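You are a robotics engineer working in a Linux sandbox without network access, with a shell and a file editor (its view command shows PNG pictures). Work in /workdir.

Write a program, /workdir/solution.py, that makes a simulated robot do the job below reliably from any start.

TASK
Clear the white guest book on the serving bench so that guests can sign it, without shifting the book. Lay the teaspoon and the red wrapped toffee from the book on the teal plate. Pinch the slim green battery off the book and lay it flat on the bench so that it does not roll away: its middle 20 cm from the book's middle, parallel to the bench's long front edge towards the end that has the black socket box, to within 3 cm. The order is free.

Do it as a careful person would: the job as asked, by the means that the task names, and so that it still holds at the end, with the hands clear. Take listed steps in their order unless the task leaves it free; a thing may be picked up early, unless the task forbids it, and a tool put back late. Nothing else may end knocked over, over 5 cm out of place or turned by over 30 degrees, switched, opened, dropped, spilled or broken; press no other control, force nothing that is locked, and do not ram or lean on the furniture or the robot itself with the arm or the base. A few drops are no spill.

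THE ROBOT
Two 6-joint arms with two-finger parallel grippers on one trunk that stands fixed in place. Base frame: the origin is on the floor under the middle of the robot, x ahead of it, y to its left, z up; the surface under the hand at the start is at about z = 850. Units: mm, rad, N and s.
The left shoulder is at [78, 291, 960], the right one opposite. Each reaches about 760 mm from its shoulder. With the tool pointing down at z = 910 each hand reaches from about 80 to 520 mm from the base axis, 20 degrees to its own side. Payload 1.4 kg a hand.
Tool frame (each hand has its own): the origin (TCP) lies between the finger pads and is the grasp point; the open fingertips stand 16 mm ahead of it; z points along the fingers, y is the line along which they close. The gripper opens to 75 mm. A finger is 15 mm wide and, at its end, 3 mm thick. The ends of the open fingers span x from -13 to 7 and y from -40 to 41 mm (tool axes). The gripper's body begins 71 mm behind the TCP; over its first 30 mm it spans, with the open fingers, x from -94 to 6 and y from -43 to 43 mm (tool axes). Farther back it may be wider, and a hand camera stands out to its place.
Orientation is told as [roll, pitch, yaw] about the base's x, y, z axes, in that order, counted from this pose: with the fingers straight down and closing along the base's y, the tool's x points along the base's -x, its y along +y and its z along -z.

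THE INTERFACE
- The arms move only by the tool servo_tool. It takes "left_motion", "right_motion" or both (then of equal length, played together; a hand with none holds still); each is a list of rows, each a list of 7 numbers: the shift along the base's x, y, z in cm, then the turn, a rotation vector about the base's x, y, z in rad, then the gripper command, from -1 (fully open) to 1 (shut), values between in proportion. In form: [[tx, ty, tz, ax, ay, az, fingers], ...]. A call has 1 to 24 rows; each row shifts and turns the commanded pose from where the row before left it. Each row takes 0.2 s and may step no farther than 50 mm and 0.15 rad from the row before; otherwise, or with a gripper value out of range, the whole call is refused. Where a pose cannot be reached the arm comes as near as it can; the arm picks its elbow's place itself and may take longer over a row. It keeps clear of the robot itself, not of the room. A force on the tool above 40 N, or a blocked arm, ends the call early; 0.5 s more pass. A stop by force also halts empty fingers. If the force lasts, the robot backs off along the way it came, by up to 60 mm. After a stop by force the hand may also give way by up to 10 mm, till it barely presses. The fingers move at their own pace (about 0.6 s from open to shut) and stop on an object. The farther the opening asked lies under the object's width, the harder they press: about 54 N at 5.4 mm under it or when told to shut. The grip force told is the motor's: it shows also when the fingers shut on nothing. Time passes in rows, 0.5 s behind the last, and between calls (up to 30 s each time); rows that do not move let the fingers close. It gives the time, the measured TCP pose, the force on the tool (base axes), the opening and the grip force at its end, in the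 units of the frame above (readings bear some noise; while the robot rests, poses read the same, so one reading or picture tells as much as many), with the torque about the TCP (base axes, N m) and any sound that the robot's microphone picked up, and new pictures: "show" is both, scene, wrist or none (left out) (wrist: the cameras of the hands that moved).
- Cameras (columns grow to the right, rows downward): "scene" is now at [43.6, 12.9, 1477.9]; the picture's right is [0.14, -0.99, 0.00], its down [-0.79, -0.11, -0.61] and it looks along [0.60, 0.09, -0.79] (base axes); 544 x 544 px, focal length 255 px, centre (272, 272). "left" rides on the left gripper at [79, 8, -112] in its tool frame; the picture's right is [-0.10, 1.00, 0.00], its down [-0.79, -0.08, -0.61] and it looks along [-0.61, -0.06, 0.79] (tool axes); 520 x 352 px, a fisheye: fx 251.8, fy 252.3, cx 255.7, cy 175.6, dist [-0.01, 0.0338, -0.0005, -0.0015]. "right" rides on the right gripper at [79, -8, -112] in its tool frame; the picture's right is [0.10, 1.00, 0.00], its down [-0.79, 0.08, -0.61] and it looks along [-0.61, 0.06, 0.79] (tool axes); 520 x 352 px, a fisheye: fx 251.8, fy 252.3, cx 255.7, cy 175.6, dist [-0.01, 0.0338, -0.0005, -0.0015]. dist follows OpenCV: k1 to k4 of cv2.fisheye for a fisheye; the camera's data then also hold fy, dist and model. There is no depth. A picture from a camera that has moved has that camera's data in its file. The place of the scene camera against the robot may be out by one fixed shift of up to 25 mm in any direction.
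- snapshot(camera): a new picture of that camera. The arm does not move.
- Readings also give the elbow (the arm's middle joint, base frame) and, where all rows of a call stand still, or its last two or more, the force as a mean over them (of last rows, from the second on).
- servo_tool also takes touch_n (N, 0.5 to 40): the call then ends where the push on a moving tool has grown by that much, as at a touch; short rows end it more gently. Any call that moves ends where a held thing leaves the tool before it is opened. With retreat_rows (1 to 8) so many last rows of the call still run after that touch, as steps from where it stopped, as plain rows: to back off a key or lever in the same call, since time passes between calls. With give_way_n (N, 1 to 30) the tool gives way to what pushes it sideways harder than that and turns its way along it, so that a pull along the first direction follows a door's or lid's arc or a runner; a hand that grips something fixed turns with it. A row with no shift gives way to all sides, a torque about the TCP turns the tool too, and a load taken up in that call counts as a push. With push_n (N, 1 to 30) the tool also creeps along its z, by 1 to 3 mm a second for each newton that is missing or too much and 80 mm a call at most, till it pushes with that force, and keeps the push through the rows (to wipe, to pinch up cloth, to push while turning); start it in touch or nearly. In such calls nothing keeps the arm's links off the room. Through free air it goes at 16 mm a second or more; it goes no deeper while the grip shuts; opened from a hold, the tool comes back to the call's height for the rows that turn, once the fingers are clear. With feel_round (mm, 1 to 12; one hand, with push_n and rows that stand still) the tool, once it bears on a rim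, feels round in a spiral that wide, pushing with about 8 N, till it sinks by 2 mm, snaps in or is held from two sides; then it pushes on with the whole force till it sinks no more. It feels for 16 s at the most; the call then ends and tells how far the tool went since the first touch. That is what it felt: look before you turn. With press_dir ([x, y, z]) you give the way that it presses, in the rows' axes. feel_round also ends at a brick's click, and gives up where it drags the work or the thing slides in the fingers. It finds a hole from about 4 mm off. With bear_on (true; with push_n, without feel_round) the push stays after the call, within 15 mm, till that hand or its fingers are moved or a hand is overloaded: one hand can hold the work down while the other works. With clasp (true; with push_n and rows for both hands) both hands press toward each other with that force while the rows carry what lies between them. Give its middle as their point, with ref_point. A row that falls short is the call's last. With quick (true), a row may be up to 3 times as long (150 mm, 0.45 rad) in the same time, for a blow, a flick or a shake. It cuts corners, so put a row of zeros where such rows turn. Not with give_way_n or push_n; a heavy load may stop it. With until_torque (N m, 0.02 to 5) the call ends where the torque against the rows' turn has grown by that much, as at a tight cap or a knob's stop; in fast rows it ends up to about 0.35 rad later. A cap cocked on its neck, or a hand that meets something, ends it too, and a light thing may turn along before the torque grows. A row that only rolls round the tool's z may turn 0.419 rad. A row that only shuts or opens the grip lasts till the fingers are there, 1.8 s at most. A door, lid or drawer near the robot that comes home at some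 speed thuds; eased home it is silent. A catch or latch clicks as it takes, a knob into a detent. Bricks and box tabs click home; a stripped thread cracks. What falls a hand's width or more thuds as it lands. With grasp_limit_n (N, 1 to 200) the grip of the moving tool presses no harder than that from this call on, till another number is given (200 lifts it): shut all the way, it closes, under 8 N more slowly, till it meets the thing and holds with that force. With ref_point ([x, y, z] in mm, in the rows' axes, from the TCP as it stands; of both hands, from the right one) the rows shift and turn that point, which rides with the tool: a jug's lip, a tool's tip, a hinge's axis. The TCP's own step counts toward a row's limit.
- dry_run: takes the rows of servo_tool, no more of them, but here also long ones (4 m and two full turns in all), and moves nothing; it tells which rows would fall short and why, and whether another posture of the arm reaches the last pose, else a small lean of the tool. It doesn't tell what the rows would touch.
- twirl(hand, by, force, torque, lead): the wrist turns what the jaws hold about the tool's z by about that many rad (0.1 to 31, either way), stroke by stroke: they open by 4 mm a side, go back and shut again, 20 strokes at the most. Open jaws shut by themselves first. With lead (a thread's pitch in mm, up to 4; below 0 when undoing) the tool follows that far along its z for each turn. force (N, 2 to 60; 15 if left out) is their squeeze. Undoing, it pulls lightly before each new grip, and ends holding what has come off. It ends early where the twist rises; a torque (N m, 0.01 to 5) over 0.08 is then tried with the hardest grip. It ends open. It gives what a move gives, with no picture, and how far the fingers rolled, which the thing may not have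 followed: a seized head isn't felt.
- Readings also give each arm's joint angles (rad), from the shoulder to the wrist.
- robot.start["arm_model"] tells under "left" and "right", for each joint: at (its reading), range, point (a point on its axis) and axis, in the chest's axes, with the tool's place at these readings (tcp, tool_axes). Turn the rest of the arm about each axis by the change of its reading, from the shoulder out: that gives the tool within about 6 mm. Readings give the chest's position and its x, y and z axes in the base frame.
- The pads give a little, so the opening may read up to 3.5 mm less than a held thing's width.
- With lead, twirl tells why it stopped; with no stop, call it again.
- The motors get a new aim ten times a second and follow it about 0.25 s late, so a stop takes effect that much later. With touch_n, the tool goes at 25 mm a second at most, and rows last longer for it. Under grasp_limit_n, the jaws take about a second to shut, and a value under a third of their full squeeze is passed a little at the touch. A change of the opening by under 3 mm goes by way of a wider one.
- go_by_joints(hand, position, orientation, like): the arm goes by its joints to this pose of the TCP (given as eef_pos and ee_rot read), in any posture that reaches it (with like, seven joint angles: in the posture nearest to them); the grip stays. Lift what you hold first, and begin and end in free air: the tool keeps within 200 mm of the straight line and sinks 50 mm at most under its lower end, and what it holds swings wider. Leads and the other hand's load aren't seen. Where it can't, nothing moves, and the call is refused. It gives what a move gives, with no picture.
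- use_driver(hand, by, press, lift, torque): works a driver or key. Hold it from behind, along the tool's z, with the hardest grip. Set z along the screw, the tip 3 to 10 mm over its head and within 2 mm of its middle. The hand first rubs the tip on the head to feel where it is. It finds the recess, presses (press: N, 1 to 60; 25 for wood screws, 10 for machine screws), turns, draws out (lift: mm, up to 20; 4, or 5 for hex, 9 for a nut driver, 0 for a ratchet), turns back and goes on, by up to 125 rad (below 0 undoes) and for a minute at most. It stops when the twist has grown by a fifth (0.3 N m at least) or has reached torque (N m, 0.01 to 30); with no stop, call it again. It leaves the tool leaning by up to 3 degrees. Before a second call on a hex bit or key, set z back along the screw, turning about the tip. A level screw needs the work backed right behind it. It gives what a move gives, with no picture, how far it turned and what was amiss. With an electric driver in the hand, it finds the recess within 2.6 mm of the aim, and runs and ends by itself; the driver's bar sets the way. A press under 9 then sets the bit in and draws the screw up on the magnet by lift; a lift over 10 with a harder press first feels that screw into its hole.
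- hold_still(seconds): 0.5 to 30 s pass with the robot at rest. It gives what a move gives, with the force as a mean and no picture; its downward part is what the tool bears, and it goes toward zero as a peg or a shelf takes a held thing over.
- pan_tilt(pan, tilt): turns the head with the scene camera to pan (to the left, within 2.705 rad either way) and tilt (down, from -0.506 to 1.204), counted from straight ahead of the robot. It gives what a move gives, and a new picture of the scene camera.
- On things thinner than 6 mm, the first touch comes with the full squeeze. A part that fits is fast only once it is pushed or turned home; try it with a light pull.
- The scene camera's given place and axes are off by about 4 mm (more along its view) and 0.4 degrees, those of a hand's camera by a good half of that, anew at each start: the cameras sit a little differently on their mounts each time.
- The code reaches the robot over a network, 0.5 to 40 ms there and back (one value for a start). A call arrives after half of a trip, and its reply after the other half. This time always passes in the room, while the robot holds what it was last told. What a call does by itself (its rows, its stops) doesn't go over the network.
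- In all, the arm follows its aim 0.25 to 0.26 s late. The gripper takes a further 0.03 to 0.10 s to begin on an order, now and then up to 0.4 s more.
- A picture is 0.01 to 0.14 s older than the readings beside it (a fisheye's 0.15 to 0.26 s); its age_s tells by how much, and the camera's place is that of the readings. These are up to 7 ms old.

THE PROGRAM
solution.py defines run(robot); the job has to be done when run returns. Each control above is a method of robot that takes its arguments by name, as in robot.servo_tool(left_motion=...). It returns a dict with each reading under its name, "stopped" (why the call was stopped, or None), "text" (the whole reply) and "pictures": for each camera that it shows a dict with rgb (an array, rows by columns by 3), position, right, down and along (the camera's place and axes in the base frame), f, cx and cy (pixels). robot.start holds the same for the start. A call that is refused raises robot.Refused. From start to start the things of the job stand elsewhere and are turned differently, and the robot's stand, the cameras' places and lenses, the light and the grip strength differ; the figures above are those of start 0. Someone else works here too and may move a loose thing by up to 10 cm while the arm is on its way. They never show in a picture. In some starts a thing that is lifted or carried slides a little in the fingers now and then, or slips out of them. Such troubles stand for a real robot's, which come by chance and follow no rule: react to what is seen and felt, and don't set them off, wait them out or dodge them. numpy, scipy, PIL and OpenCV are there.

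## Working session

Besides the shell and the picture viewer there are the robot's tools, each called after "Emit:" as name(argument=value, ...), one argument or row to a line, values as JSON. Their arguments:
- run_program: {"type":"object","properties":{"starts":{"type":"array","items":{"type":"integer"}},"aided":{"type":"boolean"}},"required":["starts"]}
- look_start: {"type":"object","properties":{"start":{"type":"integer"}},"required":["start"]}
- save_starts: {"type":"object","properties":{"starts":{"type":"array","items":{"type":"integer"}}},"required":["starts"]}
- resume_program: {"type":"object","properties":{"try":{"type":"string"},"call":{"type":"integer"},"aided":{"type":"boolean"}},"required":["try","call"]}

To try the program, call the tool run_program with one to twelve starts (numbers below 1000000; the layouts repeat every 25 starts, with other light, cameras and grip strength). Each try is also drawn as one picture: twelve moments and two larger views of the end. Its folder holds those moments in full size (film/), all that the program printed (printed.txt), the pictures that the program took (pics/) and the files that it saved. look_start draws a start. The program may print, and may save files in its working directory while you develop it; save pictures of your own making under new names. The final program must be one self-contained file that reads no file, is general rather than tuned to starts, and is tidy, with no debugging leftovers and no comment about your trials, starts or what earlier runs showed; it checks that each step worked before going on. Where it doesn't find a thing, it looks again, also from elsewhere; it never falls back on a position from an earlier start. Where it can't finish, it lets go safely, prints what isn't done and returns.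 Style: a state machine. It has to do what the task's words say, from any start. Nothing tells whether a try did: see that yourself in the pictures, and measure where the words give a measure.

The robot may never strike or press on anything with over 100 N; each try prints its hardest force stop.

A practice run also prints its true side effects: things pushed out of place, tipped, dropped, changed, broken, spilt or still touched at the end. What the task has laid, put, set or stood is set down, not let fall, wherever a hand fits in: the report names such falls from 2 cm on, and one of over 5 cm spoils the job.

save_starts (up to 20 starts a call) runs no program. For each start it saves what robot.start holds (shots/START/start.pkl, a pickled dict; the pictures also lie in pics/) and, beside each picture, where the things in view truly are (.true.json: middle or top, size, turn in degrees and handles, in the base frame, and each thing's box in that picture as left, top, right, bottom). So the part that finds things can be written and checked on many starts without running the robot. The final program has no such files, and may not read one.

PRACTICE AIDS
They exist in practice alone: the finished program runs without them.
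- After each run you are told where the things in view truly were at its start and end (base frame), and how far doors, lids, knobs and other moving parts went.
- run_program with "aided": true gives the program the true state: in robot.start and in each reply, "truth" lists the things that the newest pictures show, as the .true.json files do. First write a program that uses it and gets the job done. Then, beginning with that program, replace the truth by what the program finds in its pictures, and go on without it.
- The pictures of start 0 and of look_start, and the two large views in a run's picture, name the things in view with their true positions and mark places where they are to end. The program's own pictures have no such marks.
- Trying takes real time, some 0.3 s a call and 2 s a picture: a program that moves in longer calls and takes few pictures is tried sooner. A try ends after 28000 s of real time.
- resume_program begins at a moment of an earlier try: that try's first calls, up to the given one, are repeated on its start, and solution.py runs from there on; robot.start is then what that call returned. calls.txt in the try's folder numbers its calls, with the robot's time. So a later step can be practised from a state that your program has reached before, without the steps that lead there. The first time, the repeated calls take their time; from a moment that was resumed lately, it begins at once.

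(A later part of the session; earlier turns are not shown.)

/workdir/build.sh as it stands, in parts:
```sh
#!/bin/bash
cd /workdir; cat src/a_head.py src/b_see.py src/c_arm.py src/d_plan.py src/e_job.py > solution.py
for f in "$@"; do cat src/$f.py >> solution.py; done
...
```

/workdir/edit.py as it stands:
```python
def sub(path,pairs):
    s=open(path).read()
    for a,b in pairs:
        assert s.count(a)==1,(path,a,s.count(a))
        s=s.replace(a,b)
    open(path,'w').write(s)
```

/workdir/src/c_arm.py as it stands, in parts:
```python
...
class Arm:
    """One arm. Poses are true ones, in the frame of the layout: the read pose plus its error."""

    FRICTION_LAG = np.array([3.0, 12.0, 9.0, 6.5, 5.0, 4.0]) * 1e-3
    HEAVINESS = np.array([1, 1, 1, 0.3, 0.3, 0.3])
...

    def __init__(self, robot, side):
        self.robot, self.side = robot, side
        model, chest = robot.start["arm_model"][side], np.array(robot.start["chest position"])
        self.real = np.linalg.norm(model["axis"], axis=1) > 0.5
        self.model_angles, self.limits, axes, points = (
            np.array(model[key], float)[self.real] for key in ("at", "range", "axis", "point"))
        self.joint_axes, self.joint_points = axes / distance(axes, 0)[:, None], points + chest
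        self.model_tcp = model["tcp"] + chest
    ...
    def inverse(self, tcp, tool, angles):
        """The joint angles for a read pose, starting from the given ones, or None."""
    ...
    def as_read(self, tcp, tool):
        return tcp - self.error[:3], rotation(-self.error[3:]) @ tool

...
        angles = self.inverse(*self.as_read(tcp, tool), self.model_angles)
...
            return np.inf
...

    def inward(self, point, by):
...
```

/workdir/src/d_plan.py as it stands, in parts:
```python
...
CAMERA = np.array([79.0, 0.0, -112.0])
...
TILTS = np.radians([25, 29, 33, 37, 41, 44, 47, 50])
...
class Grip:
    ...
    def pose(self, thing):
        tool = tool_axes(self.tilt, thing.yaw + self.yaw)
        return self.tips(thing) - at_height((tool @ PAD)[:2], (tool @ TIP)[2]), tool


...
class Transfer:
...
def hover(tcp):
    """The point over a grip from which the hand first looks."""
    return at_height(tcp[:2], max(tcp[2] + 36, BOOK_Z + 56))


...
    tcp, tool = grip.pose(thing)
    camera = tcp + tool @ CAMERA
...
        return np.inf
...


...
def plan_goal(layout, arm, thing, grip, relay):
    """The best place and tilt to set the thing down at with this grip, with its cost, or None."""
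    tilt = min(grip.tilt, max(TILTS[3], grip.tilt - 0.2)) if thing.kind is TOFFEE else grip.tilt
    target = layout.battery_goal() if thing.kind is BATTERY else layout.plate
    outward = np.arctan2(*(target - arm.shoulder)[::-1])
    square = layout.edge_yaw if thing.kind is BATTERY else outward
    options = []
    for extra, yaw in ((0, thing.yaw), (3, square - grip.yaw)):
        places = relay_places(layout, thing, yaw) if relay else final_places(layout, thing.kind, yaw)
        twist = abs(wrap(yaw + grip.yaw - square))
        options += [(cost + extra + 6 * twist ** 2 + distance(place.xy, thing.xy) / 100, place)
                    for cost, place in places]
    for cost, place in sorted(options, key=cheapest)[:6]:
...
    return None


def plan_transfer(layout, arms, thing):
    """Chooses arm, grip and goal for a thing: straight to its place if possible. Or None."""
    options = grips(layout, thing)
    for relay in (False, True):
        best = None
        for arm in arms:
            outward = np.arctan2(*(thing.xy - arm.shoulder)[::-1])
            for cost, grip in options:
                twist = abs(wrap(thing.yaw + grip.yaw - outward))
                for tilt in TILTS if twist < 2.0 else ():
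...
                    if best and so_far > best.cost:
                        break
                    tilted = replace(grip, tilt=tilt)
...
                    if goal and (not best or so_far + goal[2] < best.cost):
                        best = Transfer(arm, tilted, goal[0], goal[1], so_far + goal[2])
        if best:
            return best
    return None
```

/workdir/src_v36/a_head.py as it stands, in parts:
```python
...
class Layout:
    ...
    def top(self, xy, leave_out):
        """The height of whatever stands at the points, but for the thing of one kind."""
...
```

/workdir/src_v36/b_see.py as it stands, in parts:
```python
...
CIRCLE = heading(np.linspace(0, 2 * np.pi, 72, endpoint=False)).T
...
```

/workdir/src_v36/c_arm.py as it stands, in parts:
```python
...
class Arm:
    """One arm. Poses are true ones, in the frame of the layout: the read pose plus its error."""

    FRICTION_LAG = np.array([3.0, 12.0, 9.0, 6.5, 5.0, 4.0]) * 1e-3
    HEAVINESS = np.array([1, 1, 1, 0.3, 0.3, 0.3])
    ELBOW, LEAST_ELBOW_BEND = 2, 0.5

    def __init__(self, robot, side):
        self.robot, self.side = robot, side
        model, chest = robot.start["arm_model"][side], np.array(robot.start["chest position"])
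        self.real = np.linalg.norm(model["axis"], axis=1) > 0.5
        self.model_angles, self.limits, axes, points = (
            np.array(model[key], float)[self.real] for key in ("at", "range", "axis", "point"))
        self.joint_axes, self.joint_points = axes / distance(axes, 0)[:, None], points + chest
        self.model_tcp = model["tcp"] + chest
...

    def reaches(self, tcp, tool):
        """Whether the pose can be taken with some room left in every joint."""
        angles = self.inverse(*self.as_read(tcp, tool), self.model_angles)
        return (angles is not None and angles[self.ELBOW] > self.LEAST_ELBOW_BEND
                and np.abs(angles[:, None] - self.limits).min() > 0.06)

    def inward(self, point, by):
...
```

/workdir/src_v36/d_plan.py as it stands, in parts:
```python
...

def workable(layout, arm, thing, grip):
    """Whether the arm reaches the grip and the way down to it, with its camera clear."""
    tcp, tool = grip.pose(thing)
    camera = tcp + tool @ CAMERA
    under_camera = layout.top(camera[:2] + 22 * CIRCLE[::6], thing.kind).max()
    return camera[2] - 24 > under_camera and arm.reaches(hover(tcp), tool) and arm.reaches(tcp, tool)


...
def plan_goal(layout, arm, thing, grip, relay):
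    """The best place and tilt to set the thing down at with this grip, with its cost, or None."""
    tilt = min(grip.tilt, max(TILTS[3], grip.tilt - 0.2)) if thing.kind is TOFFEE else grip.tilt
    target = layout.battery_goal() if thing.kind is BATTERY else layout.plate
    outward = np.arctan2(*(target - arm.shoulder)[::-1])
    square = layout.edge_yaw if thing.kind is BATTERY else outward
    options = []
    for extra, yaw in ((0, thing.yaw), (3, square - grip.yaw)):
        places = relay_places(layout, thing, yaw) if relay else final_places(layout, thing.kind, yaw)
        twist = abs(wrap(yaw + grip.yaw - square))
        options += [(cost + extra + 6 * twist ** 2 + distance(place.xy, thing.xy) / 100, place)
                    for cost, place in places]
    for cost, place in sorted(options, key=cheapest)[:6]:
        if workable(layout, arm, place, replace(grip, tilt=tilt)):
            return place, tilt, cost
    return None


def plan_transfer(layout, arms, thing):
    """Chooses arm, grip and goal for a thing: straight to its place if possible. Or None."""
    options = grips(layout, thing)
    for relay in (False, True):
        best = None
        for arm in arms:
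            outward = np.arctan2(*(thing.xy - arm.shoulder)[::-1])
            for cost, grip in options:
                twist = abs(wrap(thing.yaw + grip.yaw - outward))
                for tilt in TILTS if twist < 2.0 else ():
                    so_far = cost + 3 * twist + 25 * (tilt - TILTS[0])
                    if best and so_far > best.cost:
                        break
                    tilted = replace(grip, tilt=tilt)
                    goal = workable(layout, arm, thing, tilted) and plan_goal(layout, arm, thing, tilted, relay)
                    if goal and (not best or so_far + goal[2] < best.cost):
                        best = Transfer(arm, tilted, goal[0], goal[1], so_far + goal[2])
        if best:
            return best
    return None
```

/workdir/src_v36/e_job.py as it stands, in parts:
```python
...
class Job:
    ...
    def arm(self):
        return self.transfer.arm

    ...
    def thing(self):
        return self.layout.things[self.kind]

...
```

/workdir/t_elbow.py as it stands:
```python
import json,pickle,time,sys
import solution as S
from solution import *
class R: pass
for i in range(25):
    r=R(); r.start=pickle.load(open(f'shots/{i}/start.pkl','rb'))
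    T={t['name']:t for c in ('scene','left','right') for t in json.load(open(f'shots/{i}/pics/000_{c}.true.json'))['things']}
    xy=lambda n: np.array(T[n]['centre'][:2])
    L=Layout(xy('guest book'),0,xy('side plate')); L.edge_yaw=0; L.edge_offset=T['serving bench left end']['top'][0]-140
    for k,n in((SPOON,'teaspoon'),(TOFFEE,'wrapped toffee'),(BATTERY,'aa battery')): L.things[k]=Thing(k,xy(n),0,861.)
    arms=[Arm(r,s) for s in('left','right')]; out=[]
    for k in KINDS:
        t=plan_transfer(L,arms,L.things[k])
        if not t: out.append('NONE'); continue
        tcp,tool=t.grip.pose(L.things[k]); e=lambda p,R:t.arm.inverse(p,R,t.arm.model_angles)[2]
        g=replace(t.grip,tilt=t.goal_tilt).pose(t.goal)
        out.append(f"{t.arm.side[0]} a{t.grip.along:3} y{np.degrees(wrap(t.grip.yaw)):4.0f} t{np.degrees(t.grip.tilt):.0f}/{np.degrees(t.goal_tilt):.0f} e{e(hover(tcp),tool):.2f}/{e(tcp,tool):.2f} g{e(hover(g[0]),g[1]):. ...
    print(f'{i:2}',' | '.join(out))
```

```bash
cd /workdir && cp -r src src_v36 && python3 - <<'EOF'
from edit import sub
sub('src/c_arm.py',[
("""    ELBOW, LEAST_ELBOW_BEND = 2, 0.5
""","""    ELBOW, LEAST_ELBOW_BEND, EASY_ELBOW_BEND = 2, 0.5, 0.85
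"""),
('''    def reaches(self, tcp, tool):
        """Whether the pose can be taken with some room left in every joint."""
        angles = self.inverse(*self.as_read(tcp, tool), self.model_angles)
        return (angles is not None and angles[self.ELBOW] > self.LEAST_ELBOW_BEND
                and np.abs(angles[:, None] - self.limits).min() > 0.06)
''','''    def strain(self, tcp, tool):
        """The cost of a pose: a stretched arm sways. Endless unless every joint has some room left."""
        angles = self.inverse(*self.as_read(tcp, tool), self.model_angles)
        if (angles is None or angles[self.ELBOW] < self.LEAST_ELBOW_BEND
                or np.abs(angles[:, None] - self.limits).min() < 0.06):
            return np.inf
        return 30 * max(self.EASY_ELBOW_BEND - angles[self.ELBOW], 0)
''')])
sub('src/d_plan.py',[
('''def workable(layout, arm, thing, grip):
    """Whether the arm reaches the grip and the way down to it, with its camera clear."""
    tcp, tool = grip.pose(thing)
    camera = tcp + tool @ CAMERA
    under_camera = layout.top(camera[:2] + 22 * CIRCLE[::6], thing.kind).max()
    return camera[2] - 24 > under_camera and arm.reaches(hover(tcp), tool) and arm.reaches(tcp, tool)
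''','''def effort(layout, arm, thing, grip):
    """The arm's strain at a grip and on the way down to it; endless unless its camera stays clear."""
    tcp, tool = grip.pose(thing)
    camera = tcp + tool @ CAMERA
    if camera[2] - 24 < layout.top(camera[:2] + 22 * CIRCLE[::6], thing.kind).max():
        return np.inf
    return max(arm.strain(hover(tcp), tool), arm.strain(tcp, tool))
'''),
('''        if workable(layout, arm, place, replace(grip, tilt=tilt)):
            return place, tilt, cost
''','''        strain = effort(layout, arm, place, replace(grip, tilt=tilt))
        if strain < np.inf:
            return place, tilt, cost + strain
'''),
('''                    so_far = cost + 3 * twist + 25 * (tilt - TILTS[0])
                    if best and so_far > best.cost:
                        break
                    tilted = replace(grip, tilt=tilt)
                    goal = workable(layout, arm, thing, tilted) and plan_goal(layout, arm, thing, tilted, relay)
''','''                    so_far = cost + 3 * twist + 70 * (tilt - TILTS[0]) ** 2
                    if best and so_far > best.cost:
                        break
                    tilted = replace(grip, tilt=tilt)
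                    so_far += effort(layout, arm, thing, tilted)
                    goal = so_far < np.inf and plan_goal(layout, arm, thing, tilted, relay)
''')])
EOF
grep -n "reaches\|workable" src/*.py; ./build.sh && time python3 t_elbow.py
```

```text
src/c_arm.py:174:        """Goes straight up, as far towards z as the arm reaches."""
1376 solution.py
 0 r a  0 y   0 t33/33 e0.87/1.01 g1.48 c  5 | l a 10 y   0 t25/25 e1.21/1.32 g1.38 c  3 | l a  0 y   0 t25/25 e1.11/1.23 g1.47 c  3
 1 r a  0 y   0 t25/25 e0.93/1.07 g1.22 c  2 | l a 10 y   0 t41/41 e0.92/1.04 g1.60 c  9 | l a  0 y   0 t47/37 e0.86/0.99 g1.49 c 14
 2 r a  0 y   0 t25/25 e0.96/1.10 g1.35 c  3 | l a 10 y   0 t29/29 e0.88/1.02 g1.73 c  4 | l a  0 y   0 t33/33 e0.80/0.95 g1.84 c  7
 3 r a  0 y   0 t33/33 e0.89/1.03 g1.47 c  4 | l a 10 y   0 t25/25 e1.13/1.25 g1.68 c  3 | l a  0 y   0 t25/25 e1.01/1.14 g1.75 c  3
 4 r a  0 y   0 t25/25 e1.11/1.23 g1.34 c  2 | l a 10 y   0 t37/37 e0.78/0.93 g1.79 c  9 | l a  0 y   0 t47/37 e0.89/1.01 g1.78 c 15
 5 r a  0 y   0 t33/33 e0.91/1.04 g1.25 c  4 | l a 10 y   0 t44/44 e0.90/1.02 g1.69 c 11 | l a  0 y   0 t50/39 e0.89/1.00 g1.55 c 17
 6 r a  0 y   0 t41/41 e0.79/0.93 g1.40 c 10 | l a 10 y   0 t33/33 e1.00/1.12 g1.54 c  4 | l a  0 y   0 t33/33 e0.86/1.00 g1.62 c  4
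 7 r a  0 y   0 t25/25 e0.89/1.04 g1.32 c  3 | l a 10 y   0 t29/29 e0.92/1.06 g1.72 c  4 | l a  0 y   0 t33/33 e0.86/1.00 g1.84 c  5
 8 r a  0 y   0 t25/25 e1.41/1.51 g1.66 c  3 | l a 10 y   0 t25/25 e0.97/1.11 g1.60 c  4 | l a  0 y   0 t29/29 e0.84/0.99 g1.69 c  5
 9 r a  0 y   0 t25/25 e0.89/1.04 g1.22 c  2 | l a 10 y   0 t37/37 e0.81/0.96 g1.62 c  8 | l a  0 y   0 t44/37 e0.83/0.96 g1.62 c 12
10 r a  0 y   0 t25/25 e1.13/1.25 g1.58 c  3 | l a 10 y   0 t25/25 e1.33/1.44 g1.82 c  3 | l a  0 y   0 t25/25 e1.19/1.30 g1.86 c  4
11 r a  0 y   0 t29/29 e0.94/1.08 g1.40 c  3 | l a 10 y   0 t29/29 e1.00/1.13 g1.71 c  4 | l a  0 y   0 t33/33 e0.97/1.10 g1.83 c  5
12 r a  0 y   0 t25/25 e1.18/1.30 g1.62 c  3 | l a 10 y   0 t25/25 e1.38/1.49 g1.94 c  3 | l a  0 y   0 t25/25 e1.24/1.35 g1.98 c  4
13 r a  0 y   0 t37/37 e0.98/1.10 g1.47 c  6 | l a 10 y   0 t29/29 e0.90/1.05 g1.32 c  3 | l a  0 y   0 t33/33 e0.91/1.05 g1.51 c  5
14 r a  0 y   0 t25/25 e1.01/1.14 g1.39 c  3 | l a 10 y   0 t29/29 e0.95/1.09 g1.71 c  4 | l a  0 y   0 t33/33 e0.88/1.02 g1.84 c  5
15 r a  0 y   0 t37/37 e0.94/1.07 g1.52 c  6 | l a 10 y   0 t25/25 e1.07/1.19 g1.39 c  3 | l a  0 y   0 t25/25 e0.95/1.08 g1.47 c  3
16 r a  0 y   0 t25/25 e1.22/1.33 g1.67 c  3 | l a 10 y   0 t25/25 e1.46/1.56 g1.83 c  3 | l a  0 y   0 t25/25 e1.32/1.43 g1.86 c  3
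17 r a  0 y   0 t29/29 e0.84/0.99 g1.26 c  3 | l a 10 y   0 t37/37 e0.95/1.08 g1.51 c  6 | l a  0 y   0 t41/37 e0.89/1.02 g1.54 c  9
18 r a  0 y   0 t25/25 e1.25/1.36 g1.59 c  3 | l a 10 y   0 t25/25 e1.12/1.24 g1.61 c  3 | l a  0 y   0 t25/25 e0.89/1.04 g1.62 c  4
19 r a  0 y   0 t25/25 e0.89/1.04 g1.40 c  3 | l a 10 y   0 t25/25 e1.10/1.22 g1.35 c  3 | l a  0 y   0 t25/25 e0.93/1.07 g1.39 c  3
20 r a  0 y   0 t33/33 e0.99/1.12 g1.28 c  4 | l a 10 y   0 t44/44 e0.84/0.97 g1.74 c 12 | l a  0 y   0 t50/39 e0.81/0.93 g1.61 c 19
21 r a  0 y   0 t33/33 e0.80/0.95 g1.33 c  6 | l a 10 y   0 t33/33 e0.98/1.11 g1.42 c  4 | l a  0 y   0 t37/37 e0.97/1.09 g1.59 c  6
22 r a  0 y   0 t25/25 e0.96/1.10 g1.23 c  2 | l a 10 y   0 t41/41 e0.88/1.01 g1.72 c  9 | l a  0 y   0 t47/37 e0.81/0.94 g1.62 c 16
23 r a  0 y   0 t25/25 e1.62/1.72 g1.81 c  3 | l a 10 y   0 t25/25 e0.98/1.12 g1.92 c  5 | l a  0 y   0 t33/33 e0.95/1.08 g2.06 c  6
24 r a  0 y   0 t25/25 e1.42/1.53 g1.71 c  3 | l a 10 y   0 t25/25 e1.12/1.24 g1.57 c  4 | l a  0 y   0 t25/25 e0.87/1.02 g1.57 c  4
real	1m55.040s
user	1m54.560s
sys	0m0.275s
```

```bash
cd /workdir && python3 - <<'EOF'
from edit import sub
sub('src/d_plan.py',[
('''        best = None
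        for arm in arms:''','''        best, least = None, np.inf
        for arm in arms:'''),
('''                    if best and so_far > best.cost:
                        break
''','''                    if so_far > least:
                        break
'''),
('''                    goal = so_far < np.inf and plan_goal(layout, arm, thing, tilted, relay)
                    if goal and (not best or so_far + goal[2] < best.cost):
                        best = Transfer(arm, tilted, goal[0], goal[1], so_far + goal[2])
''','''                    goal = so_far < least and plan_goal(layout, arm, thing, tilted, relay)
                    if goal and so_far + goal[2] < least:
                        least = so_far + goal[2]
                        best = Transfer(arm, tilted, goal[0], goal[1], least)
''')])
EOF
./build.sh && time python3 t_elbow.py | sed -n '2p;6p;10p;21p' && ./build.sh z_debug
```

```text
1377 solution.py
 1 r a  0 y   0 t25/25 e0.93/1.07 g1.22 c  2 | l a 10 y   0 t41/41 e0.92/1.04 g1.60 c  9 | l a  0 y   0 t47/37 e0.86/0.99 g1.49 c 14
 5 r a  0 y   0 t33/33 e0.91/1.04 g1.25 c  4 | l a 10 y   0 t44/44 e0.90/1.02 g1.69 c 11 | l a  0 y   0 t50/39 e0.89/1.00 g1.55 c 17
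 9 r a  0 y   0 t25/25 e0.89/1.04 g1.22 c  2 | l a 10 y   0 t37/37 e0.81/0.96 g1.62 c  8 | l a  0 y   0 t44/37 e0.83/0.96 g1.62 c 12
20 r a  0 y   0 t33/33 e0.99/1.12 g1.28 c  4 | l a 10 y   0 t44/44 e0.84/0.97 g1.74 c 12 | l a  0 y   0 t50/39 e0.81/0.93 g1.61 c 19
1447 solution.py
real	1m53.016s
user	1m52.878s
sys	0m0.287s
```

Emit:
run_program(
  starts=[59,84,70,80,72,76,81,79,67,71],
  aided=true,
)

```text
start 59: the program ran to its end; ended at 246 s after 140 calls; force stops 0; side effects: none; picture: runs/037_start59/film.png
truly, at the start (base frame, mm): teaspoon middle [556.0, 15.0, 868.0], turned 0.0 degrees; side plate middle [520.0, 189.0, 860.0], turned -17.0 degrees; wrapped toffee middle [556.0, -40.0, 867.0], turned 0.0 degrees; aa battery middle [556.0, -115.0, 868.0], turned 0.0 degrees; serving bench left end top [560.0, -50.0, 850.0], turned 0.0 degrees; guest book middle [556.0, -55.0, 855.0], turned 0.0 degrees; kitchen scale middle [810.0, 295.0, 859.0], turned -90.0 degrees
truly, at the end (base frame, mm): teaspoon middle [530.0, 189.0, 864.0], turned 0.0 degrees; side plate middle [520.0, 189.0, 860.0], turned -17.0 degrees; wrapped toffee middle [524.0, 139.0, 862.0], turned -2.0 degrees; aa battery middle [558.0, -257.0, 857.0], turned -7.0 degrees; serving bench left end top [560.0, -50.0, 850.0], turned 0.0 degrees
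truly, parts that move: top serving bench drawer slides from 0 (shut) to 638 (open) mm: 0 at the start, 0 to 0 on the way, 0 at the end; white lantern door turns from 0 (shut) to 120 (open) degrees: 0 at the start, 0 to 0 on the way, 0 at the end; kitchen scale tare button slides from 0 (shut) to 2 (open) mm: -0 at the start, -0 to -0 on the way, -0 at the end; white lantern carry ring turns from 0 (shut) to 95 (open) degrees: 0 at the start, 0 to 0 on the way, 0 at the end; left serving bench door turns from 0 (shut) to 108 (open) degrees: 0 at the start, 0 to 0 on the way, 0 at the end
Done: the book is clear and all things are in place.

start 84: the program ran to its end; ended at 221 s after 122 calls; force stops 0; side effects: none; picture: runs/037_start84/film.png
truly, at the start (base frame, mm): teaspoon middle [556.0, 15.0, 868.0], turned 0.0 degrees; side plate middle [520.0, 189.0, 860.0], turned -17.0 degrees; wrapped toffee middle [556.0, -40.0, 867.0], turned 0.0 degrees; aa battery middle [556.0, -115.0, 868.0], turned 0.0 degrees; serving bench left end top [560.0, -50.0, 850.0], turned 0.0 degrees; guest book middle [556.0, -55.0, 855.0], turned 0.0 degrees
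truly, at the end (base frame, mm): teaspoon middle [530.0, 188.0, 864.0], turned -1.0 degrees; side plate middle [520.0, 189.0, 860.0], turned -17.0 degrees; wrapped toffee middle [548.0, 231.0, 862.0], turned 0.0 degrees; aa battery middle [561.0, -255.0, 857.0], turned 1.0 degrees; serving bench left end top [560.0, -50.0, 850.0], turned 0.0 degrees
truly, parts that move: top serving bench drawer slides from 0 (shut) to 638 (open) mm: 0 at the start, 0 to 0 on the way, 0 at the end; white lantern door turns from 0 (shut) to 120 (open) degrees: 0 at the start, 0 to 0 on the way, 0 at the end; kitchen scale tare button slides from 0 (shut) to 2 (open) mm: -0 at the start, -0 to -0 on the way, -0 at the end; white lantern carry ring turns from 0 (shut) to 95 (open) degrees: 0 at the start, 0 to 0 on the way, 0 at the end; left serving bench door turns from 0 (shut) to 108 (open) degrees: 0 at the start, 0 to 0 on the way, 0 at the end
Done: the book is clear and all things are in place.

start 70: the program ran to its end; ended at 273 s after 151 calls; force stops 0; side effects: none; picture: runs/037_start70/film.png
truly, at the start (base frame, mm): teaspoon middle [586.0, 12.0, 868.0], turned 0.0 degrees; side plate middle [537.0, 209.0, 860.0], turned 137.0 degrees; wrapped toffee middle [586.0, -43.0, 867.0], turned 0.0 degrees; aa battery middle [586.0, -118.0, 868.0], turned 0.0 degrees; serving bench left end top [560.0, -50.0, 850.0], turned 0.0 degrees; guest book middle [586.0, -58.0, 855.0], turned 0.0 degrees
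truly, at the end (base frame, mm): teaspoon middle [553.0, 209.0, 865.0], turned -7.0 degrees; side plate middle [537.0, 209.0, 860.0], turned 137.0 degrees; wrapped toffee middle [539.0, 164.0, 862.0], turned -1.0 degrees; aa battery middle [591.0, -257.0, 857.0], turned -2.0 degrees; serving bench left end top [560.0, -50.0, 850.0], turned 0.0 degrees
truly, parts that move: top serving bench drawer slides from 0 (shut) to 638 (open) mm: 0 at the start, 0 to 0 on the way, 0 at the end; white lantern door turns from 0 (shut) to 120 (open) degrees: 0 at the start, 0 to 0 on the way, 0 at the end; white lantern carry ring turns from 0 (shut) to 95 (open) degrees: 0 at the start, 0 to 0 on the way, 0 at the end; kitchen scale tare button slides from 0 (shut) to 2 (open) mm: -0 at the start, -0 to -0 on the way, -0 at the end; left serving bench door turns from 0 (shut) to 108 (open) degrees: 0 at the start, 0 to 0 on the way, 0 at the end
straddle: the fingers don't get round the battery
Done: the book is clear and all things are in place.

start 80: the program ran to its end; ended at 208 s after 117 calls; force stops 0; side effects: none; picture: runs/037_start80/film.png
truly, at the start (base frame, mm): teaspoon middle [589.0, 25.0, 868.0], turned 0.0 degrees; side plate middle [540.0, 186.0, 860.0], turned 94.0 degrees; wrapped toffee middle [589.0, -30.0, 867.0], turned 0.0 degrees; aa battery middle [589.0, -105.0, 868.0], turned 0.0 degrees; serving bench left end top [560.0, -50.0, 850.0], turned 0.0 degrees; guest book middle [589.0, -45.0, 855.0], turned 0.0 degrees
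truly, at the end (base frame, mm): teaspoon middle [548.0, 182.0, 863.0], turned -5.0 degrees; side plate middle [540.0, 186.0, 860.0], turned 94.0 degrees; wrapped toffee middle [544.0, 141.0, 862.0], turned -3.0 degrees; aa battery middle [593.0, -245.0, 857.0], turned -2.0 degrees; serving bench left end top [560.0, -50.0, 850.0], turned 0.0 degrees
truly, parts that move: top serving bench drawer slides from 0 (shut) to 638 (open) mm: 0 at the start, 0 to 0 on the way, 0 at the end; white lantern door turns from 0 (shut) to 120 (open) degrees: 0 at the start, 0 to 0 on the way, 0 at the end; white lantern carry ring turns from 0 (shut) to 95 (open) degrees: 0 at the start, 0 to 0 on the way, 0 at the end; kitchen scale tare button slides from 0 (shut) to 2 (open) mm: -0 at the start, -0 to -0 on the way, -0 at the end; left serving bench door turns from 0 (shut) to 108 (open) degrees: 0 at the start, 0 to 0 on the way, 0 at the end
Done: the book is clear and all things are in place.

start 72: the program ran to its end; ended at 324 s after 176 calls; force stops 0; side effects: none; picture: runs/037_start72/film.png
truly, at the start (base frame, mm): teaspoon middle [556.0, -3.0, 868.0], turned 0.0 degrees; side plate middle [524.0, 201.0, 860.0], turned 130.0 degrees; wrapped toffee middle [556.0, -58.0, 867.0], turned 0.0 degrees; aa battery middle [556.0, -133.0, 868.0], turned 0.0 degrees; serving bench left end top [560.0, -50.0, 850.0], turned 0.0 degrees; guest book middle [556.0, -73.0, 855.0], turned 0.0 degrees
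truly, at the end (base frame, mm): teaspoon middle [533.0, 202.0, 863.0], turned 6.0 degrees; side plate middle [524.0, 201.0, 860.0], turned 130.0 degrees; wrapped toffee middle [525.0, 151.0, 862.0], turned -1.0 degrees; aa battery middle [562.0, -275.0, 857.0], turned 1.0 degrees; serving bench left end top [560.0, -50.0, 850.0], turned 0.0 degrees
truly, parts that move: top serving bench drawer slides from 0 (shut) to 638 (open) mm: 0 at the start, 0 to 0 on the way, 0 at the end; white lantern door turns from 0 (shut) to 120 (open) degrees: 0 at the start, 0 to 0 on the way, 0 at the end; kitchen scale tare button slides from 0 (shut) to 2 (open) mm: -0 at the start, -0 to -0 on the way, -0 at the end; white lantern carry ring turns from 0 (shut) to 95 (open) degrees: 0 at the start, 0 to 0 on the way, 0 at the end; left serving bench door turns from 0 (shut) to 108 (open) degrees: 0 at the start, 0 to 0 on the way, 0 at the end
   !! 118.8 ["left joints allow a turn about the tool's z of: [2.443, -1.745]", 'stopped in row 16 (left hand): the held thing left the tool; the commanded pose is now the measured one']
carry: stopped in row 16 (left hand): the held thing left the tool; the commanded pose is now the measured one
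   !! 167.8 ["left joints allow a turn about the tool's z of: [2.443, -1.745]", 'stopped in row 15 (left hand): the held thing left the tool; the commanded pose is now the measured one']
carry: stopped in row 15 (left hand): the held thing left the tool; the commanded pose is now the measured one
Done: the book is clear and all things are in place.

start 76: the program ran to its end; ended at 210 s after 120 calls; force stops 0; side effects: none; picture: runs/037_start76/film.png
truly, at the start (base frame, mm): teaspoon middle [557.0, 4.0, 868.0], turned 0.0 degrees; side plate middle [540.0, 178.0, 860.0], turned -102.0 degrees; wrapped toffee middle [557.0, -51.0, 867.0], turned 0.0 degrees; aa battery middle [557.0, -126.0, 868.0], turned 0.0 degrees; serving bench left end top [560.0, -50.0, 850.0], turned 0.0 degrees; guest book middle [557.0, -66.0, 855.0], turned 0.0 degrees
truly, at the end (base frame, mm): teaspoon middle [554.0, 178.0, 864.0], turned 1.0 degrees; side plate middle [540.0, 178.0, 860.0], turned -102.0 degrees; wrapped toffee middle [544.0, 134.0, 862.0], turned -1.0 degrees; aa battery middle [558.0, -268.0, 857.0], turned 0.0 degrees; serving bench left end top [560.0, -50.0, 850.0], turned 0.0 degrees
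truly, parts that move: top serving bench drawer slides from 0 (shut) to 638 (open) mm: 0 at the start, 0 to 0 on the way, 0 at the end; white lantern door turns from 0 (shut) to 120 (open) degrees: 0 at the start, 0 to 0 on the way, 0 at the end; kitchen scale tare button slides from 0 (shut) to 2 (open) mm: -0 at the start, -0 to -0 on the way, -0 at the end; white lantern carry ring turns from 0 (shut) to 95 (open) degrees: 0 at the start, 0 to 0 on the way, 0 at the end; left serving bench door turns from 0 (shut) to 108 (open) degrees: 0 at the start, 0 to 0 on the way, 0 at the end
Done: the book is clear and all things are in place.

start 81: the program ran to its end; ended at 244 s after 142 calls; force stops 0; side effects: none; picture: runs/037_start81/film.png
truly, at the start (base frame, mm): teaspoon middle [579.0, 129.0, 868.0], turned 0.0 degrees; side plate middle [531.0, 302.0, 860.0], turned -74.0 degrees; wrapped toffee middle [579.0, 74.0, 867.0], turned 0.0 degrees; aa battery middle [579.0, -1.0, 868.0], turned 0.0 degrees; serving bench left end top [560.0, 50.0, 850.0], turned 0.0 degrees; tea bag middle [725.0, -390.0, 853.0]; tea bag middle [715.0, -465.0, 853.0]; guest book middle [579.0, 59.0, 855.0], turned 0.0 degrees; top serving bench drawer middle [707.0, -250.0, 660.0], slid to 0.0 (shut 0.0, open 638.0); mug middle [780.0, -540.0, 897.0], turned -110.0 degrees
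truly, at the end (base frame, mm): teaspoon middle [540.0, 302.0, 863.0], turned 1.0 degrees; side plate middle [531.0, 302.0, 860.0], turned -74.0 degrees; wrapped toffee middle [532.0, 256.0, 862.0], turned -1.0 degrees; aa battery middle [583.0, -140.0, 857.0], turned -3.0 degrees; serving bench left end top [560.0, 50.0, 850.0], turned 0.0 degrees; tea bag middle [715.0, -465.0, 853.0]; tea bag middle [725.0, -390.0, 853.0]
truly, parts that move: top serving bench drawer slides from 0 (shut) to 638 (open) mm: 0 at the start, 0 to 0 on the way, 0 at the end; white lantern door turns from 0 (shut) to 120 (open) degrees: 0 at the start, 0 to 0 on the way, 0 at the end; kitchen scale tare button slides from 0 (shut) to 2 (open) mm: -0 at the start, -0 to -0 on the way, -0 at the end; white lantern carry ring turns from 0 (shut) to 95 (open) degrees: 0 at the start, 0 to 0 on the way, 0 at the end; left serving bench door turns from 0 (shut) to 108 (open) degrees: 0 at the start, 0 to 0 on the way, 0 at the end
Done: the book is clear and all things are in place.

start 79: the program ran to its end; ended at 221 s after 128 calls; force stops 0; side effects: none; picture: runs/037_start79/film.png
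truly, at the start (base frame, mm): teaspoon middle [541.0, -8.0, 868.0], turned 0.0 degrees; side plate middle [488.0, 197.0, 860.0], turned 145.0 degrees; wrapped toffee middle [541.0, -63.0, 867.0], turned 0.0 degrees; aa battery middle [541.0, -138.0, 868.0], turned 0.0 degrees; serving bench left end top [510.0, -50.0, 850.0], turned 0.0 degrees; guest book middle [541.0, -78.0, 855.0], turned 0.0 degrees; kitchen scale tare button middle [674.0, 240.0, 869.0], slid to -0.0 (shut 0.0, open 2.0)
truly, at the end (base frame, mm): teaspoon middle [502.0, 196.0, 864.0], turned -8.0 degrees; side plate middle [488.0, 197.0, 860.0], turned 145.0 degrees; wrapped toffee middle [492.0, 152.0, 862.0], turned -1.0 degrees; aa battery middle [547.0, -281.0, 857.0], turned 1.0 degrees; serving bench left end top [510.0, -50.0, 850.0], turned 0.0 degrees; tea bag middle [675.0, -490.0, 853.0]; tea bag middle [665.0, -565.0, 853.0]
truly, parts that move: kitchen scale tare button slides from 0 (shut) to 2 (open) mm: -0 at the start, -0 to -0 on the way, -0 at the end; top serving bench drawer slides from 0 (shut) to 638 (open) mm: 0 at the start, 0 to 0 on the way, 0 at the end; white lantern door turns from 0 (shut) to 120 (open) degrees: 0 at the start, 0 to 0 on the way, 0 at the end; white lantern carry ring turns from 0 (shut) to 95 (open) degrees: 0 at the start, 0 to 0 on the way, 0 at the end; left serving bench door turns from 0 (shut) to 108 (open) degrees: 0 at the start, 0 to 0 on the way, 0 at the end
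Done: the book is clear and all things are in place.

start 67: the program ran to its end; ended at 256 s after 143 calls; force stops 0; side effects: none; picture: runs/037_start67/film.png
truly, at the start (base frame, mm): teaspoon middle [564.0, 50.0, 868.0], turned 0.0 degrees; side plate middle [548.0, 222.0, 860.0], turned 84.0 degrees; wrapped toffee middle [564.0, -5.0, 867.0], turned 0.0 degrees; aa battery middle [564.0, -80.0, 868.0], turned 0.0 degrees; serving bench left end top [560.0, 0.0, 850.0], turned 0.0 degrees; kitchen scale tare button middle [724.0, 290.0, 869.0], slid to -0.0 (shut 0.0, open 2.0); guest book middle [564.0, -20.0, 855.0], turned 0.0 degrees; tea bag middle [725.0, -440.0, 853.0]; top serving bench drawer middle [707.0, -300.0, 660.0], slid to 0.0 (shut 0.0, open 638.0); tea bag middle [715.0, -515.0, 853.0]; kitchen scale middle [810.0, 345.0, 859.0], turned -90.0 degrees
truly, at the end (base frame, mm): teaspoon middle [557.0, 221.0, 863.0], turned 0.0 degrees; side plate middle [548.0, 222.0, 860.0], turned 84.0 degrees; wrapped toffee middle [551.0, 177.0, 862.0], turned 0.0 degrees; aa battery middle [564.0, -222.0, 857.0], turned 0.0 degrees; serving bench left end top [560.0, 0.0, 850.0], turned 0.0 degrees
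truly, parts that move: kitchen scale tare button slides from 0 (shut) to 2 (open) mm: -0 at the start, -0 to -0 on the way, -0 at the end; top serving bench drawer slides from 0 (shut) to 638 (open) mm: 0 at the start, 0 to 0 on the way, 0 at the end; white lantern door turns from 0 (shut) to 120 (open) degrees: 0 at the start, 0 to 0 on the way, 0 at the end; white lantern carry ring turns from 0 (shut) to 95 (open) degrees: 0 at the start, 0 to 0 on the way, 0 at the end; left serving bench door turns from 0 (shut) to 108 (open) degrees: 0 at the start, 0 to 0 on the way, 0 at the end
Done: the book is clear and all things are in place.

start 71: the program ran to its end; ended at 225 s after 129 calls; force stops 0; side effects: none; picture: runs/037_start71/film.png
truly, at the start (base frame, mm): teaspoon middle [564.0, 91.0, 868.0], turned 0.0 degrees; side plate middle [549.0, 260.0, 860.0], turned 73.0 degrees; wrapped toffee middle [564.0, 36.0, 867.0], turned 0.0 degrees; aa battery middle [564.0, -39.0, 868.0], turned 0.0 degrees; serving bench left end top [560.0, 0.0, 850.0], turned 0.0 degrees; tea bag middle [725.0, -440.0, 853.0]; guest book middle [564.0, 21.0, 855.0], turned 0.0 degrees; top serving bench drawer middle [707.0, -300.0, 660.0], slid to 0.0 (shut 0.0, open 638.0); tea bag middle [715.0, -515.0, 853.0]
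truly, at the end (base frame, mm): teaspoon middle [560.0, 261.0, 864.0], turned -1.0 degrees; side plate middle [549.0, 260.0, 860.0], turned 73.0 degrees; wrapped toffee middle [553.0, 213.0, 862.0], turned 0.0 degrees; aa battery middle [569.0, -178.0, 857.0], turned 0.0 degrees; serving bench left end top [560.0, 0.0, 850.0], turned 0.0 degrees
truly, parts that move: top serving bench drawer slides from 0 (shut) to 638 (open) mm: 0 at the start, 0 to 0 on the way, 0 at the end; white lantern door turns from 0 (shut) to 120 (open) degrees: 0 at the start, 0 to 0 on the way, 0 at the end; kitchen scale tare button slides from 0 (shut) to 2 (open) mm: -0 at the start, -0 to -0 on the way, -0 at the end; white lantern carry ring turns from 0 (shut) to 95 (open) degrees: 0 at the start, 0 to 0 on the way, 0 at the end; left serving bench door turns from 0 (shut) to 108 (open) degrees: 0 at the start, 0 to 0 on the way, 0 at the end
Done: the book is clear and all things are in place.
```

```bash
cd /workdir && grep -v -e "shift" runs/037_start70/trace.txt | cut -c1-150 | sed -n 5,50p
```

```text
[10.6 #3] CHOOSE
    plan battery right along 0 aside 0 yaw 0.0 open 36.4 clear 4.0 tilt [29.0, 29.0] goal [576.6, -248.6] -0.9 cost 2.9
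[10.6 #3] APPROACH
      move [513.0, -128.0, 954.0] err [-0.5, -0.6, 0.2] [0.0, 0.1, -0.1] elbow 1.24
      move [569.0, -107.0, 919.0] err [0.1, 0.4, 1.3] [0.2, -0.3, -0.1] elbow 0.88
    look 6 [-16.0, 14.2, 1.3] [0.7, -0.2, 3.3] plate [-49.5, 266.2] 81 28 off 1  
    sight bat [584.8, -117.4] -2.6 z861 s0.56 (true [586.0, -118.0, 868.0] 0 tilt 0) | tof [586.0, -43.0] 5.7 z861 s0.71 (true [586.0, -43.0, 867.0] 0
    plan battery right along 0 aside 0 yaw 0.0 open 36.4 clear 4.0 tilt [33.0, 33.0] goal [576.6, -248.6] -2.6 cost 4.0
[23.9 #6] STRADDLE
      move [570.0, -108.0, 905.0] err [-2.4, -0.3, -4.3] [-0.3, 0.5, 0.2] elbow 0.97
    look 8 [-15.9, 13.9, 0.3] [0.7, -0.0, 3.5] plate [-49.5, 266.2] 66 13 off 3  
    sight bat [583.7, -117.6] -3.2 z861 s0.46 (true [586.0, -118.0, 868.0] 0 tilt 0) | tof [585.5, -43.3] 5.5 z861 s0.74 (true [586.0, -43.0, 867.0] 0
      creep True err [0.9, -0.3, 0.5]
    look 13 [-11.8, 8.8, 2.9] [0.7, -0.1, 3.4] plate [-49.5, 266.2] 65 10 off 7  
    sight bat [582.6, -119.3] -2.5 z861 s0.35 (true [586.0, -118.0, 868.0] 0 tilt 0) | tof [585.5, -43.6] 5.5 z861 s0.75 (true [586.0, -43.0, 867.0] 0
      creep True err [1.6, -0.9, -1.4]
    look 20 [-9.6, 4.9, 2.0] [0.8, -0.3, 3.3] plate [-49.5, 266.2] 64 0 off 5  
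    sight bat [584.4, -114.7] 0.1 z861 s0.35 (true [586.0, -116.0, 868.0] 0 tilt 13) | tof [585.6, -44.0] 5.2 z861 s0.73 (true [586.0, -43.0, 867.0] 0
      creep True err [-0.8, 1.5, -2.1]
    look 27 [-10.8, 6.9, 2.5] [0.7, -0.0, 3.4] plate [-49.5, 266.2] 68 13 off 7  
    sight bat [583.7, -115.7] -0.4 z861 s0.28 (true [586.0, -116.0, 868.0] 0 tilt 11) | tof [584.5, -42.9] 5.7 z861 s0.70 (true [586.0, -42.0, 867.0] 
straddle: the fingers don't get round the battery
[48.1 #27] RECOVER
[48.1 #27] SURVEY
      move [568.0, -102.0, 936.0] err [-3.1, 0.0, -4.8] [-0.4, 1.0, 0.1] elbow 0.82
      move [500.0, -127.0, 971.0] err [-2.2, 1.6, -3.1] [-0.0, 0.7, 0.4] elbow 1.26
      move [290.0, -450.0, 1010.0] err [-1.7, 2.1, -0.6] [0.3, 0.3, 0.3] elbow 1.66
    survey book [576.2, -48.1] edge 0.0 165.0 bat [582.8, -114.8] -0.6 z861 s0.00 (true [586.0, -116.0, 868.0] 0 tilt 11) | tof [586.0, -42.5] 2.5 z86
[62.5 #31] CHOOSE
    plan battery right along 0 aside 0 yaw 0.0 open 36.4 clear 4.0 tilt [33.0, 33.0] goal [576.2, -248.1] -0.6 cost 3.9
[62.5 #31] APPROACH
      move [512.0, -127.0, 954.0] err [0.9, 2.4, 0.1] [0.2, -0.2, -0.0] elbow 1.31
      move [568.0, -106.0, 919.0] err [-1.7, 0.6, 0.5] [0.1, 0.2, -0.0] elbow 0.97
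    look 34 [-11.1, 9.4, 2.9] [0.5, -0.0, 3.5] plate [-47.4, 264.9] 74 21 off 2  
    sight bat [584.4, -115.2] -2.2 z861 s0.49 (true [586.0, -116.0, 868.0] 0 tilt 11) | tof [586.0, -42.0] 2.9 z861 s0.72 (true [586.0, -42.0, 867.0] 
    plan battery right along 0 aside 0 yaw 0.0 open 36.4 clear 4.0 tilt [33.0, 33.0] goal [576.2, -248.1] -2.2 cost 4.0
[76.0 #34] STRADDLE
      move [569.0, -106.0, 905.0] err [-1.7, -0.1, -0.4] [-0.0, 0.3, 0.4] elbow 1.01
    look 36 [-11.5, 9.2, 3.1] [0.6, -0.1, 3.5] plate [-47.4, 264.9] 74 17 off 2  
    sight bat [583.4, -115.3] -3.0 z861 s0.43 (true [586.0, -116.0, 868.0] 0 tilt 11) | tof [585.5, -42.3] 5.0 z861 s0.73 (true [586.0, -42.0, 867.0] 
      creep True err [-0.1, -0.3, 0.6]
    look 41 [-11.4, 8.5, 2.7] [0.7, -0.2, 3.4] plate [-47.4, 264.9] 68 14 off 7  
    sight bat [583.8, -118.4] 0.0 z861 s0.30 (true [586.0, -116.0, 868.0] 0 tilt 11) | tof [585.5, -42.6] 6.1 z861 s0.72 (true [586.0, -42.0, 867.0] 0
[86.9 #41] PINCH
      fingers 0.0 gap 13.3 23.7 [568.4, -108.2, 881.3]
[92.8 #42] CARRY
```

```bash
cd /workdir && grep -v -e shift -e "look" runs/037_start72/trace.txt | cut -c1-150 | sed -n '/plan teaspoon/,$p' | head -70
```

```text
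    plan teaspoon left along 10 aside 0 yaw 0.0 open 25.8 clear 5.5 tilt [41.0, 41.0] goal [535.9, 209.6] 0.2 cost 9.3
[76.6 #40] APPROACH
      move [514.0, 37.0, 955.0] err [1.7, 0.4, 3.4] [-0.3, -0.7, 0.2] elbow 1.27
      move [566.0, 6.0, 920.0] err [-1.1, -0.3, 0.6] [0.1, -0.3, -0.0] elbow 0.9
    sight tea [553.2, -2.8] -0.0 z861 s0.66 (true [556.0, -3.0, 868.0] 0 tilt 0) | tof [556.5, -58.1] -1.1 z861 s0.85 (true [556.0, -58.0, 867.0] 0 ti
    plan teaspoon left along 10 aside 0 yaw 0.0 open 25.8 clear 5.5 tilt [41.0, 41.0] goal [535.7, 210.2] -0.0 cost 9.3
[89.8 #43] STRADDLE
      move [564.0, 7.0, 906.0] err [-0.6, 1.0, -1.5] [0.3, 0.6, -0.2] elbow 0.96
    sight tea [552.2, -2.5] 0.0 z861 s0.60 (true [556.0, -3.0, 868.0] 0 tilt 0) | tof [556.0, -57.7] -1.7 z861 s0.84 (true [556.0, -58.0, 867.0] 0 til
      creep True err [-0.1, -0.6, 0.7]
    sight tea [553.2, -2.3] 1.1 z861 s0.52 (true [556.0, -3.0, 868.0] 0 tilt 0) | tof [555.5, -57.5] -1.1 z861 s0.81 (true [556.0, -58.0, 867.0] 0 til
[100.8 #52] PINCH
    sight tea [553.7, -2.3] 0.7 z861 s0.51 (true [556.0, -3.0, 868.0] 0 tilt 0) | tof [555.7, -57.5] -3.1 z861 s0.80 (true [556.0, -58.0, 867.0] 0 til
    sight tea [553.2, -2.3] 0.7 z861 s0.51 (true [556.0, -3.0, 868.0] 0 tilt 0) | tof [555.2, -57.5] -2.1 z861 s0.79 (true [556.0, -58.0, 867.0] 0 til
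    sight tea [553.2, -2.3] 0.7 z861 s0.51 (true [556.0, -3.0, 868.0] 0 tilt 0) | tof [555.7, -57.5] -2.1 z861 s0.79 (true [556.0, -58.0, 867.0] 0 til
      fingers 0.0 gap 4.7 28.2 [562.0, 7.1, 878.8]
[112.8 #59] CARRY
      move [562.0, 7.0, 912.0] err [-0.6, 0.3, -2.1] [0.4, 0.6, 0.0] elbow 0.94
   !! 118.8 ["left joints allow a turn about the tool's z of: [2.443, -1.745]", 'stopped in row 16 (left hand): the held thing left the tool; the comm
carry: stopped in row 16 (left hand): the held thing left the tool; the commanded pose is now the measured one
[118.8 #61] RECOVER
      fingers 25.8 gap 25.8 0.1 [545.3, 135.8, 910.9]
[120.5 #62] SURVEY
      move [545.0, 136.0, 936.0] err [1.8, -2.1, -2.6] [0.1, 0.1, -0.0] elbow 1.49
      move [481.0, 156.0, 971.0] err [1.2, -2.0, -0.1] [-0.1, 0.0, -0.3] elbow 1.72
      move [290.0, 450.0, 1010.0] err [0.3, -1.1, -1.4] [0.0, 0.0, -0.1] elbow 1.74
    survey book [562.9, -63.3] edge 0.5 136.6 tea [524.5, 62.6] 3.6 z850 s0.00 (true [524.0, 64.0, 857.0] 3 tilt 13) | tof [556.0, -58.2] -2.7 z861 s0
[132.1 #66] CHOOSE
    plan teaspoon left along 10 aside 0 yaw 0.0 open 25.8 clear 5.5 tilt [25.0, 25.0] goal [536.2, 210.0] 3.6 cost 3.3
[132.1 #66] APPROACH
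      move [483.0, 98.0, 952.0] err [-0.5, 0.9, 1.1] [0.1, 0.2, 0.2] elbow 1.22
      move [537.0, 73.0, 917.0] err [-0.0, -1.4, 1.5] [-0.3, -0.1, 0.1] elbow 0.86
    sight tea [522.2, 64.1] 4.6 z850 s0.75 (true [524.0, 64.0, 857.0] 3 tilt 13) | tof [556.0, -57.9] -1.5 z861 s0.81 (true [556.0, -58.0, 867.0] 0 ti
    plan teaspoon left along 10 aside 0 yaw 0.0 open 25.8 clear 5.5 tilt [25.0, 25.0] goal [535.3, 210.6] 4.6 cost 3.4
[144.5 #69] STRADDLE
      move [535.0, 74.0, 896.0] err [0.0, -0.3, 1.2] [0.1, -0.4, 0.2] elbow 0.97
    sight tea [522.4, 64.1] 4.8 z850 s0.75 (true [524.0, 64.0, 857.0] 3 tilt 13) | tof [556.0, -58.0] -1.0 z861 s0.82 (true [556.0, -58.0, 867.0] 0 ti
      creep True err [-0.7, 0.6, 1.6]
    sight tea [522.2, 64.1] 4.8 z850 s0.65 (true [524.0, 64.0, 857.0] 3 tilt 13) | tof [555.8, -57.7] -2.7 z861 s0.81 (true [556.0, -58.0, 867.0] 0 ti
      creep True err [1.6, -0.4, 1.3]
    sight tea [523.0, 64.0] 4.4 z850 s0.66 (true [524.0, 64.0, 857.0] 3 tilt 13) | tof [555.8, -57.8] -1.1 z861 s0.80 (true [556.0, -58.0, 867.0] 0 ti
[158.0 #80] PINCH
      fingers 0.0 gap 4.5 28.3 [536.9, 74.7, 872.6]
[161.8 #81] CARRY
      move [537.0, 75.0, 914.0] err [0.6, -0.2, 3.1] [-0.1, -0.1, -0.1] elbow 0.89
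   !! 167.8 ["left joints allow a turn about the tool's z of: [2.443, -1.745]", 'stopped in row 15 (left hand): the held thing left the tool; the comm
carry: stopped in row 15 (left hand): the held thing left the tool; the commanded pose is now the measured one
[167.8 #83] RECOVER
      fingers 25.8 gap 25.5 0.0 [539.9, 195.8, 913.1]
[169.5 #84] SURVEY
      move [540.0, 196.0, 936.0] err [2.0, -0.6, 1.1] [-0.1, -0.3, -0.0] elbow 1.18
      move [473.0, 210.0, 971.0] err [-1.1, -1.4, -3.0] [0.2, 0.3, 0.2] elbow 1.49
      move [290.0, 450.0, 1010.0] err [1.1, -1.1, -0.7] [-0.1, 0.3, 0.0] elbow 1.74
    survey book [562.8, -63.3] edge 0.5 136.6 tea [509.6, 146.2] 8.3 z861 s0.00 (true [512.0, 147.0, 869.0] 7 tilt 15) | tof [556.0, -58.3] -3.4 z861 
[181.1 #88] CHOOSE
    plan teaspoon left along 10 aside 0 yaw 0.0 open 25.8 clear 5.5 tilt [25.0, 25.0] goal [536.0, 210.5] 8.3 cost 2.6
[181.1 #88] APPROACH
      move [465.0, 175.0, 955.0] err [0.9, 0.1, 0.6] [-0.3, -0.1, 0.1] elbow 1.51
      move [522.0, 157.0, 920.0] err [-0.2, 0.2, -0.2] [0.5, 0.1, 0.0] elbow 1.27
    sight tea [508.5, 146.3] 8.5 z861 s0.67 (true [512.0, 147.0, 869.0] 7 tilt 15) | tof [556.0, -58.3] -3.4 z861 s0.00 (true [556.0, -58.0, 867.0] 0 
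    plan teaspoon left along 10 aside 0 yaw 0.0 open 25.8 clear 5.5 tilt [25.0, 25.0] goal [536.0, 210.8] 8.5 cost 2.6
[192.3 #91] STRADDLE
      move [521.0, 157.0, 906.0] err [-0.8, -0.3, -1.5] [0.1, -0.3, -0.0] elbow 1.34
    sight tea [509.7, 147.0] 9.5 z861 s0.68 (true [512.0, 147.0, 869.0] 7 tilt 15) | tof [556.0, -58.3] -3.4 z861 s0.00 (true [556.0, -58.0, 867.0] 0 
      creep True err [0.2, 0.0, 1.5]
    sight tea [510.5, 146.9] 9.6 z861 s0.62 (true [512.0, 147.0, 869.0] 7 tilt 15) | tof [556.0, -58.3] -3.4 z861 s0.00 (true [556.0, -58.0, 867.0] 0 
[200.4 #98] PINCH
      fingers 0.0 gap 4.5 28.6 [522.8, 158.7, 880.9]
[204.2 #99] CARRY
      move [523.0, 159.0, 916.0] err [1.5, -0.9, 4.2] [-0.1, -0.4, -0.0] elbow 1.26
```

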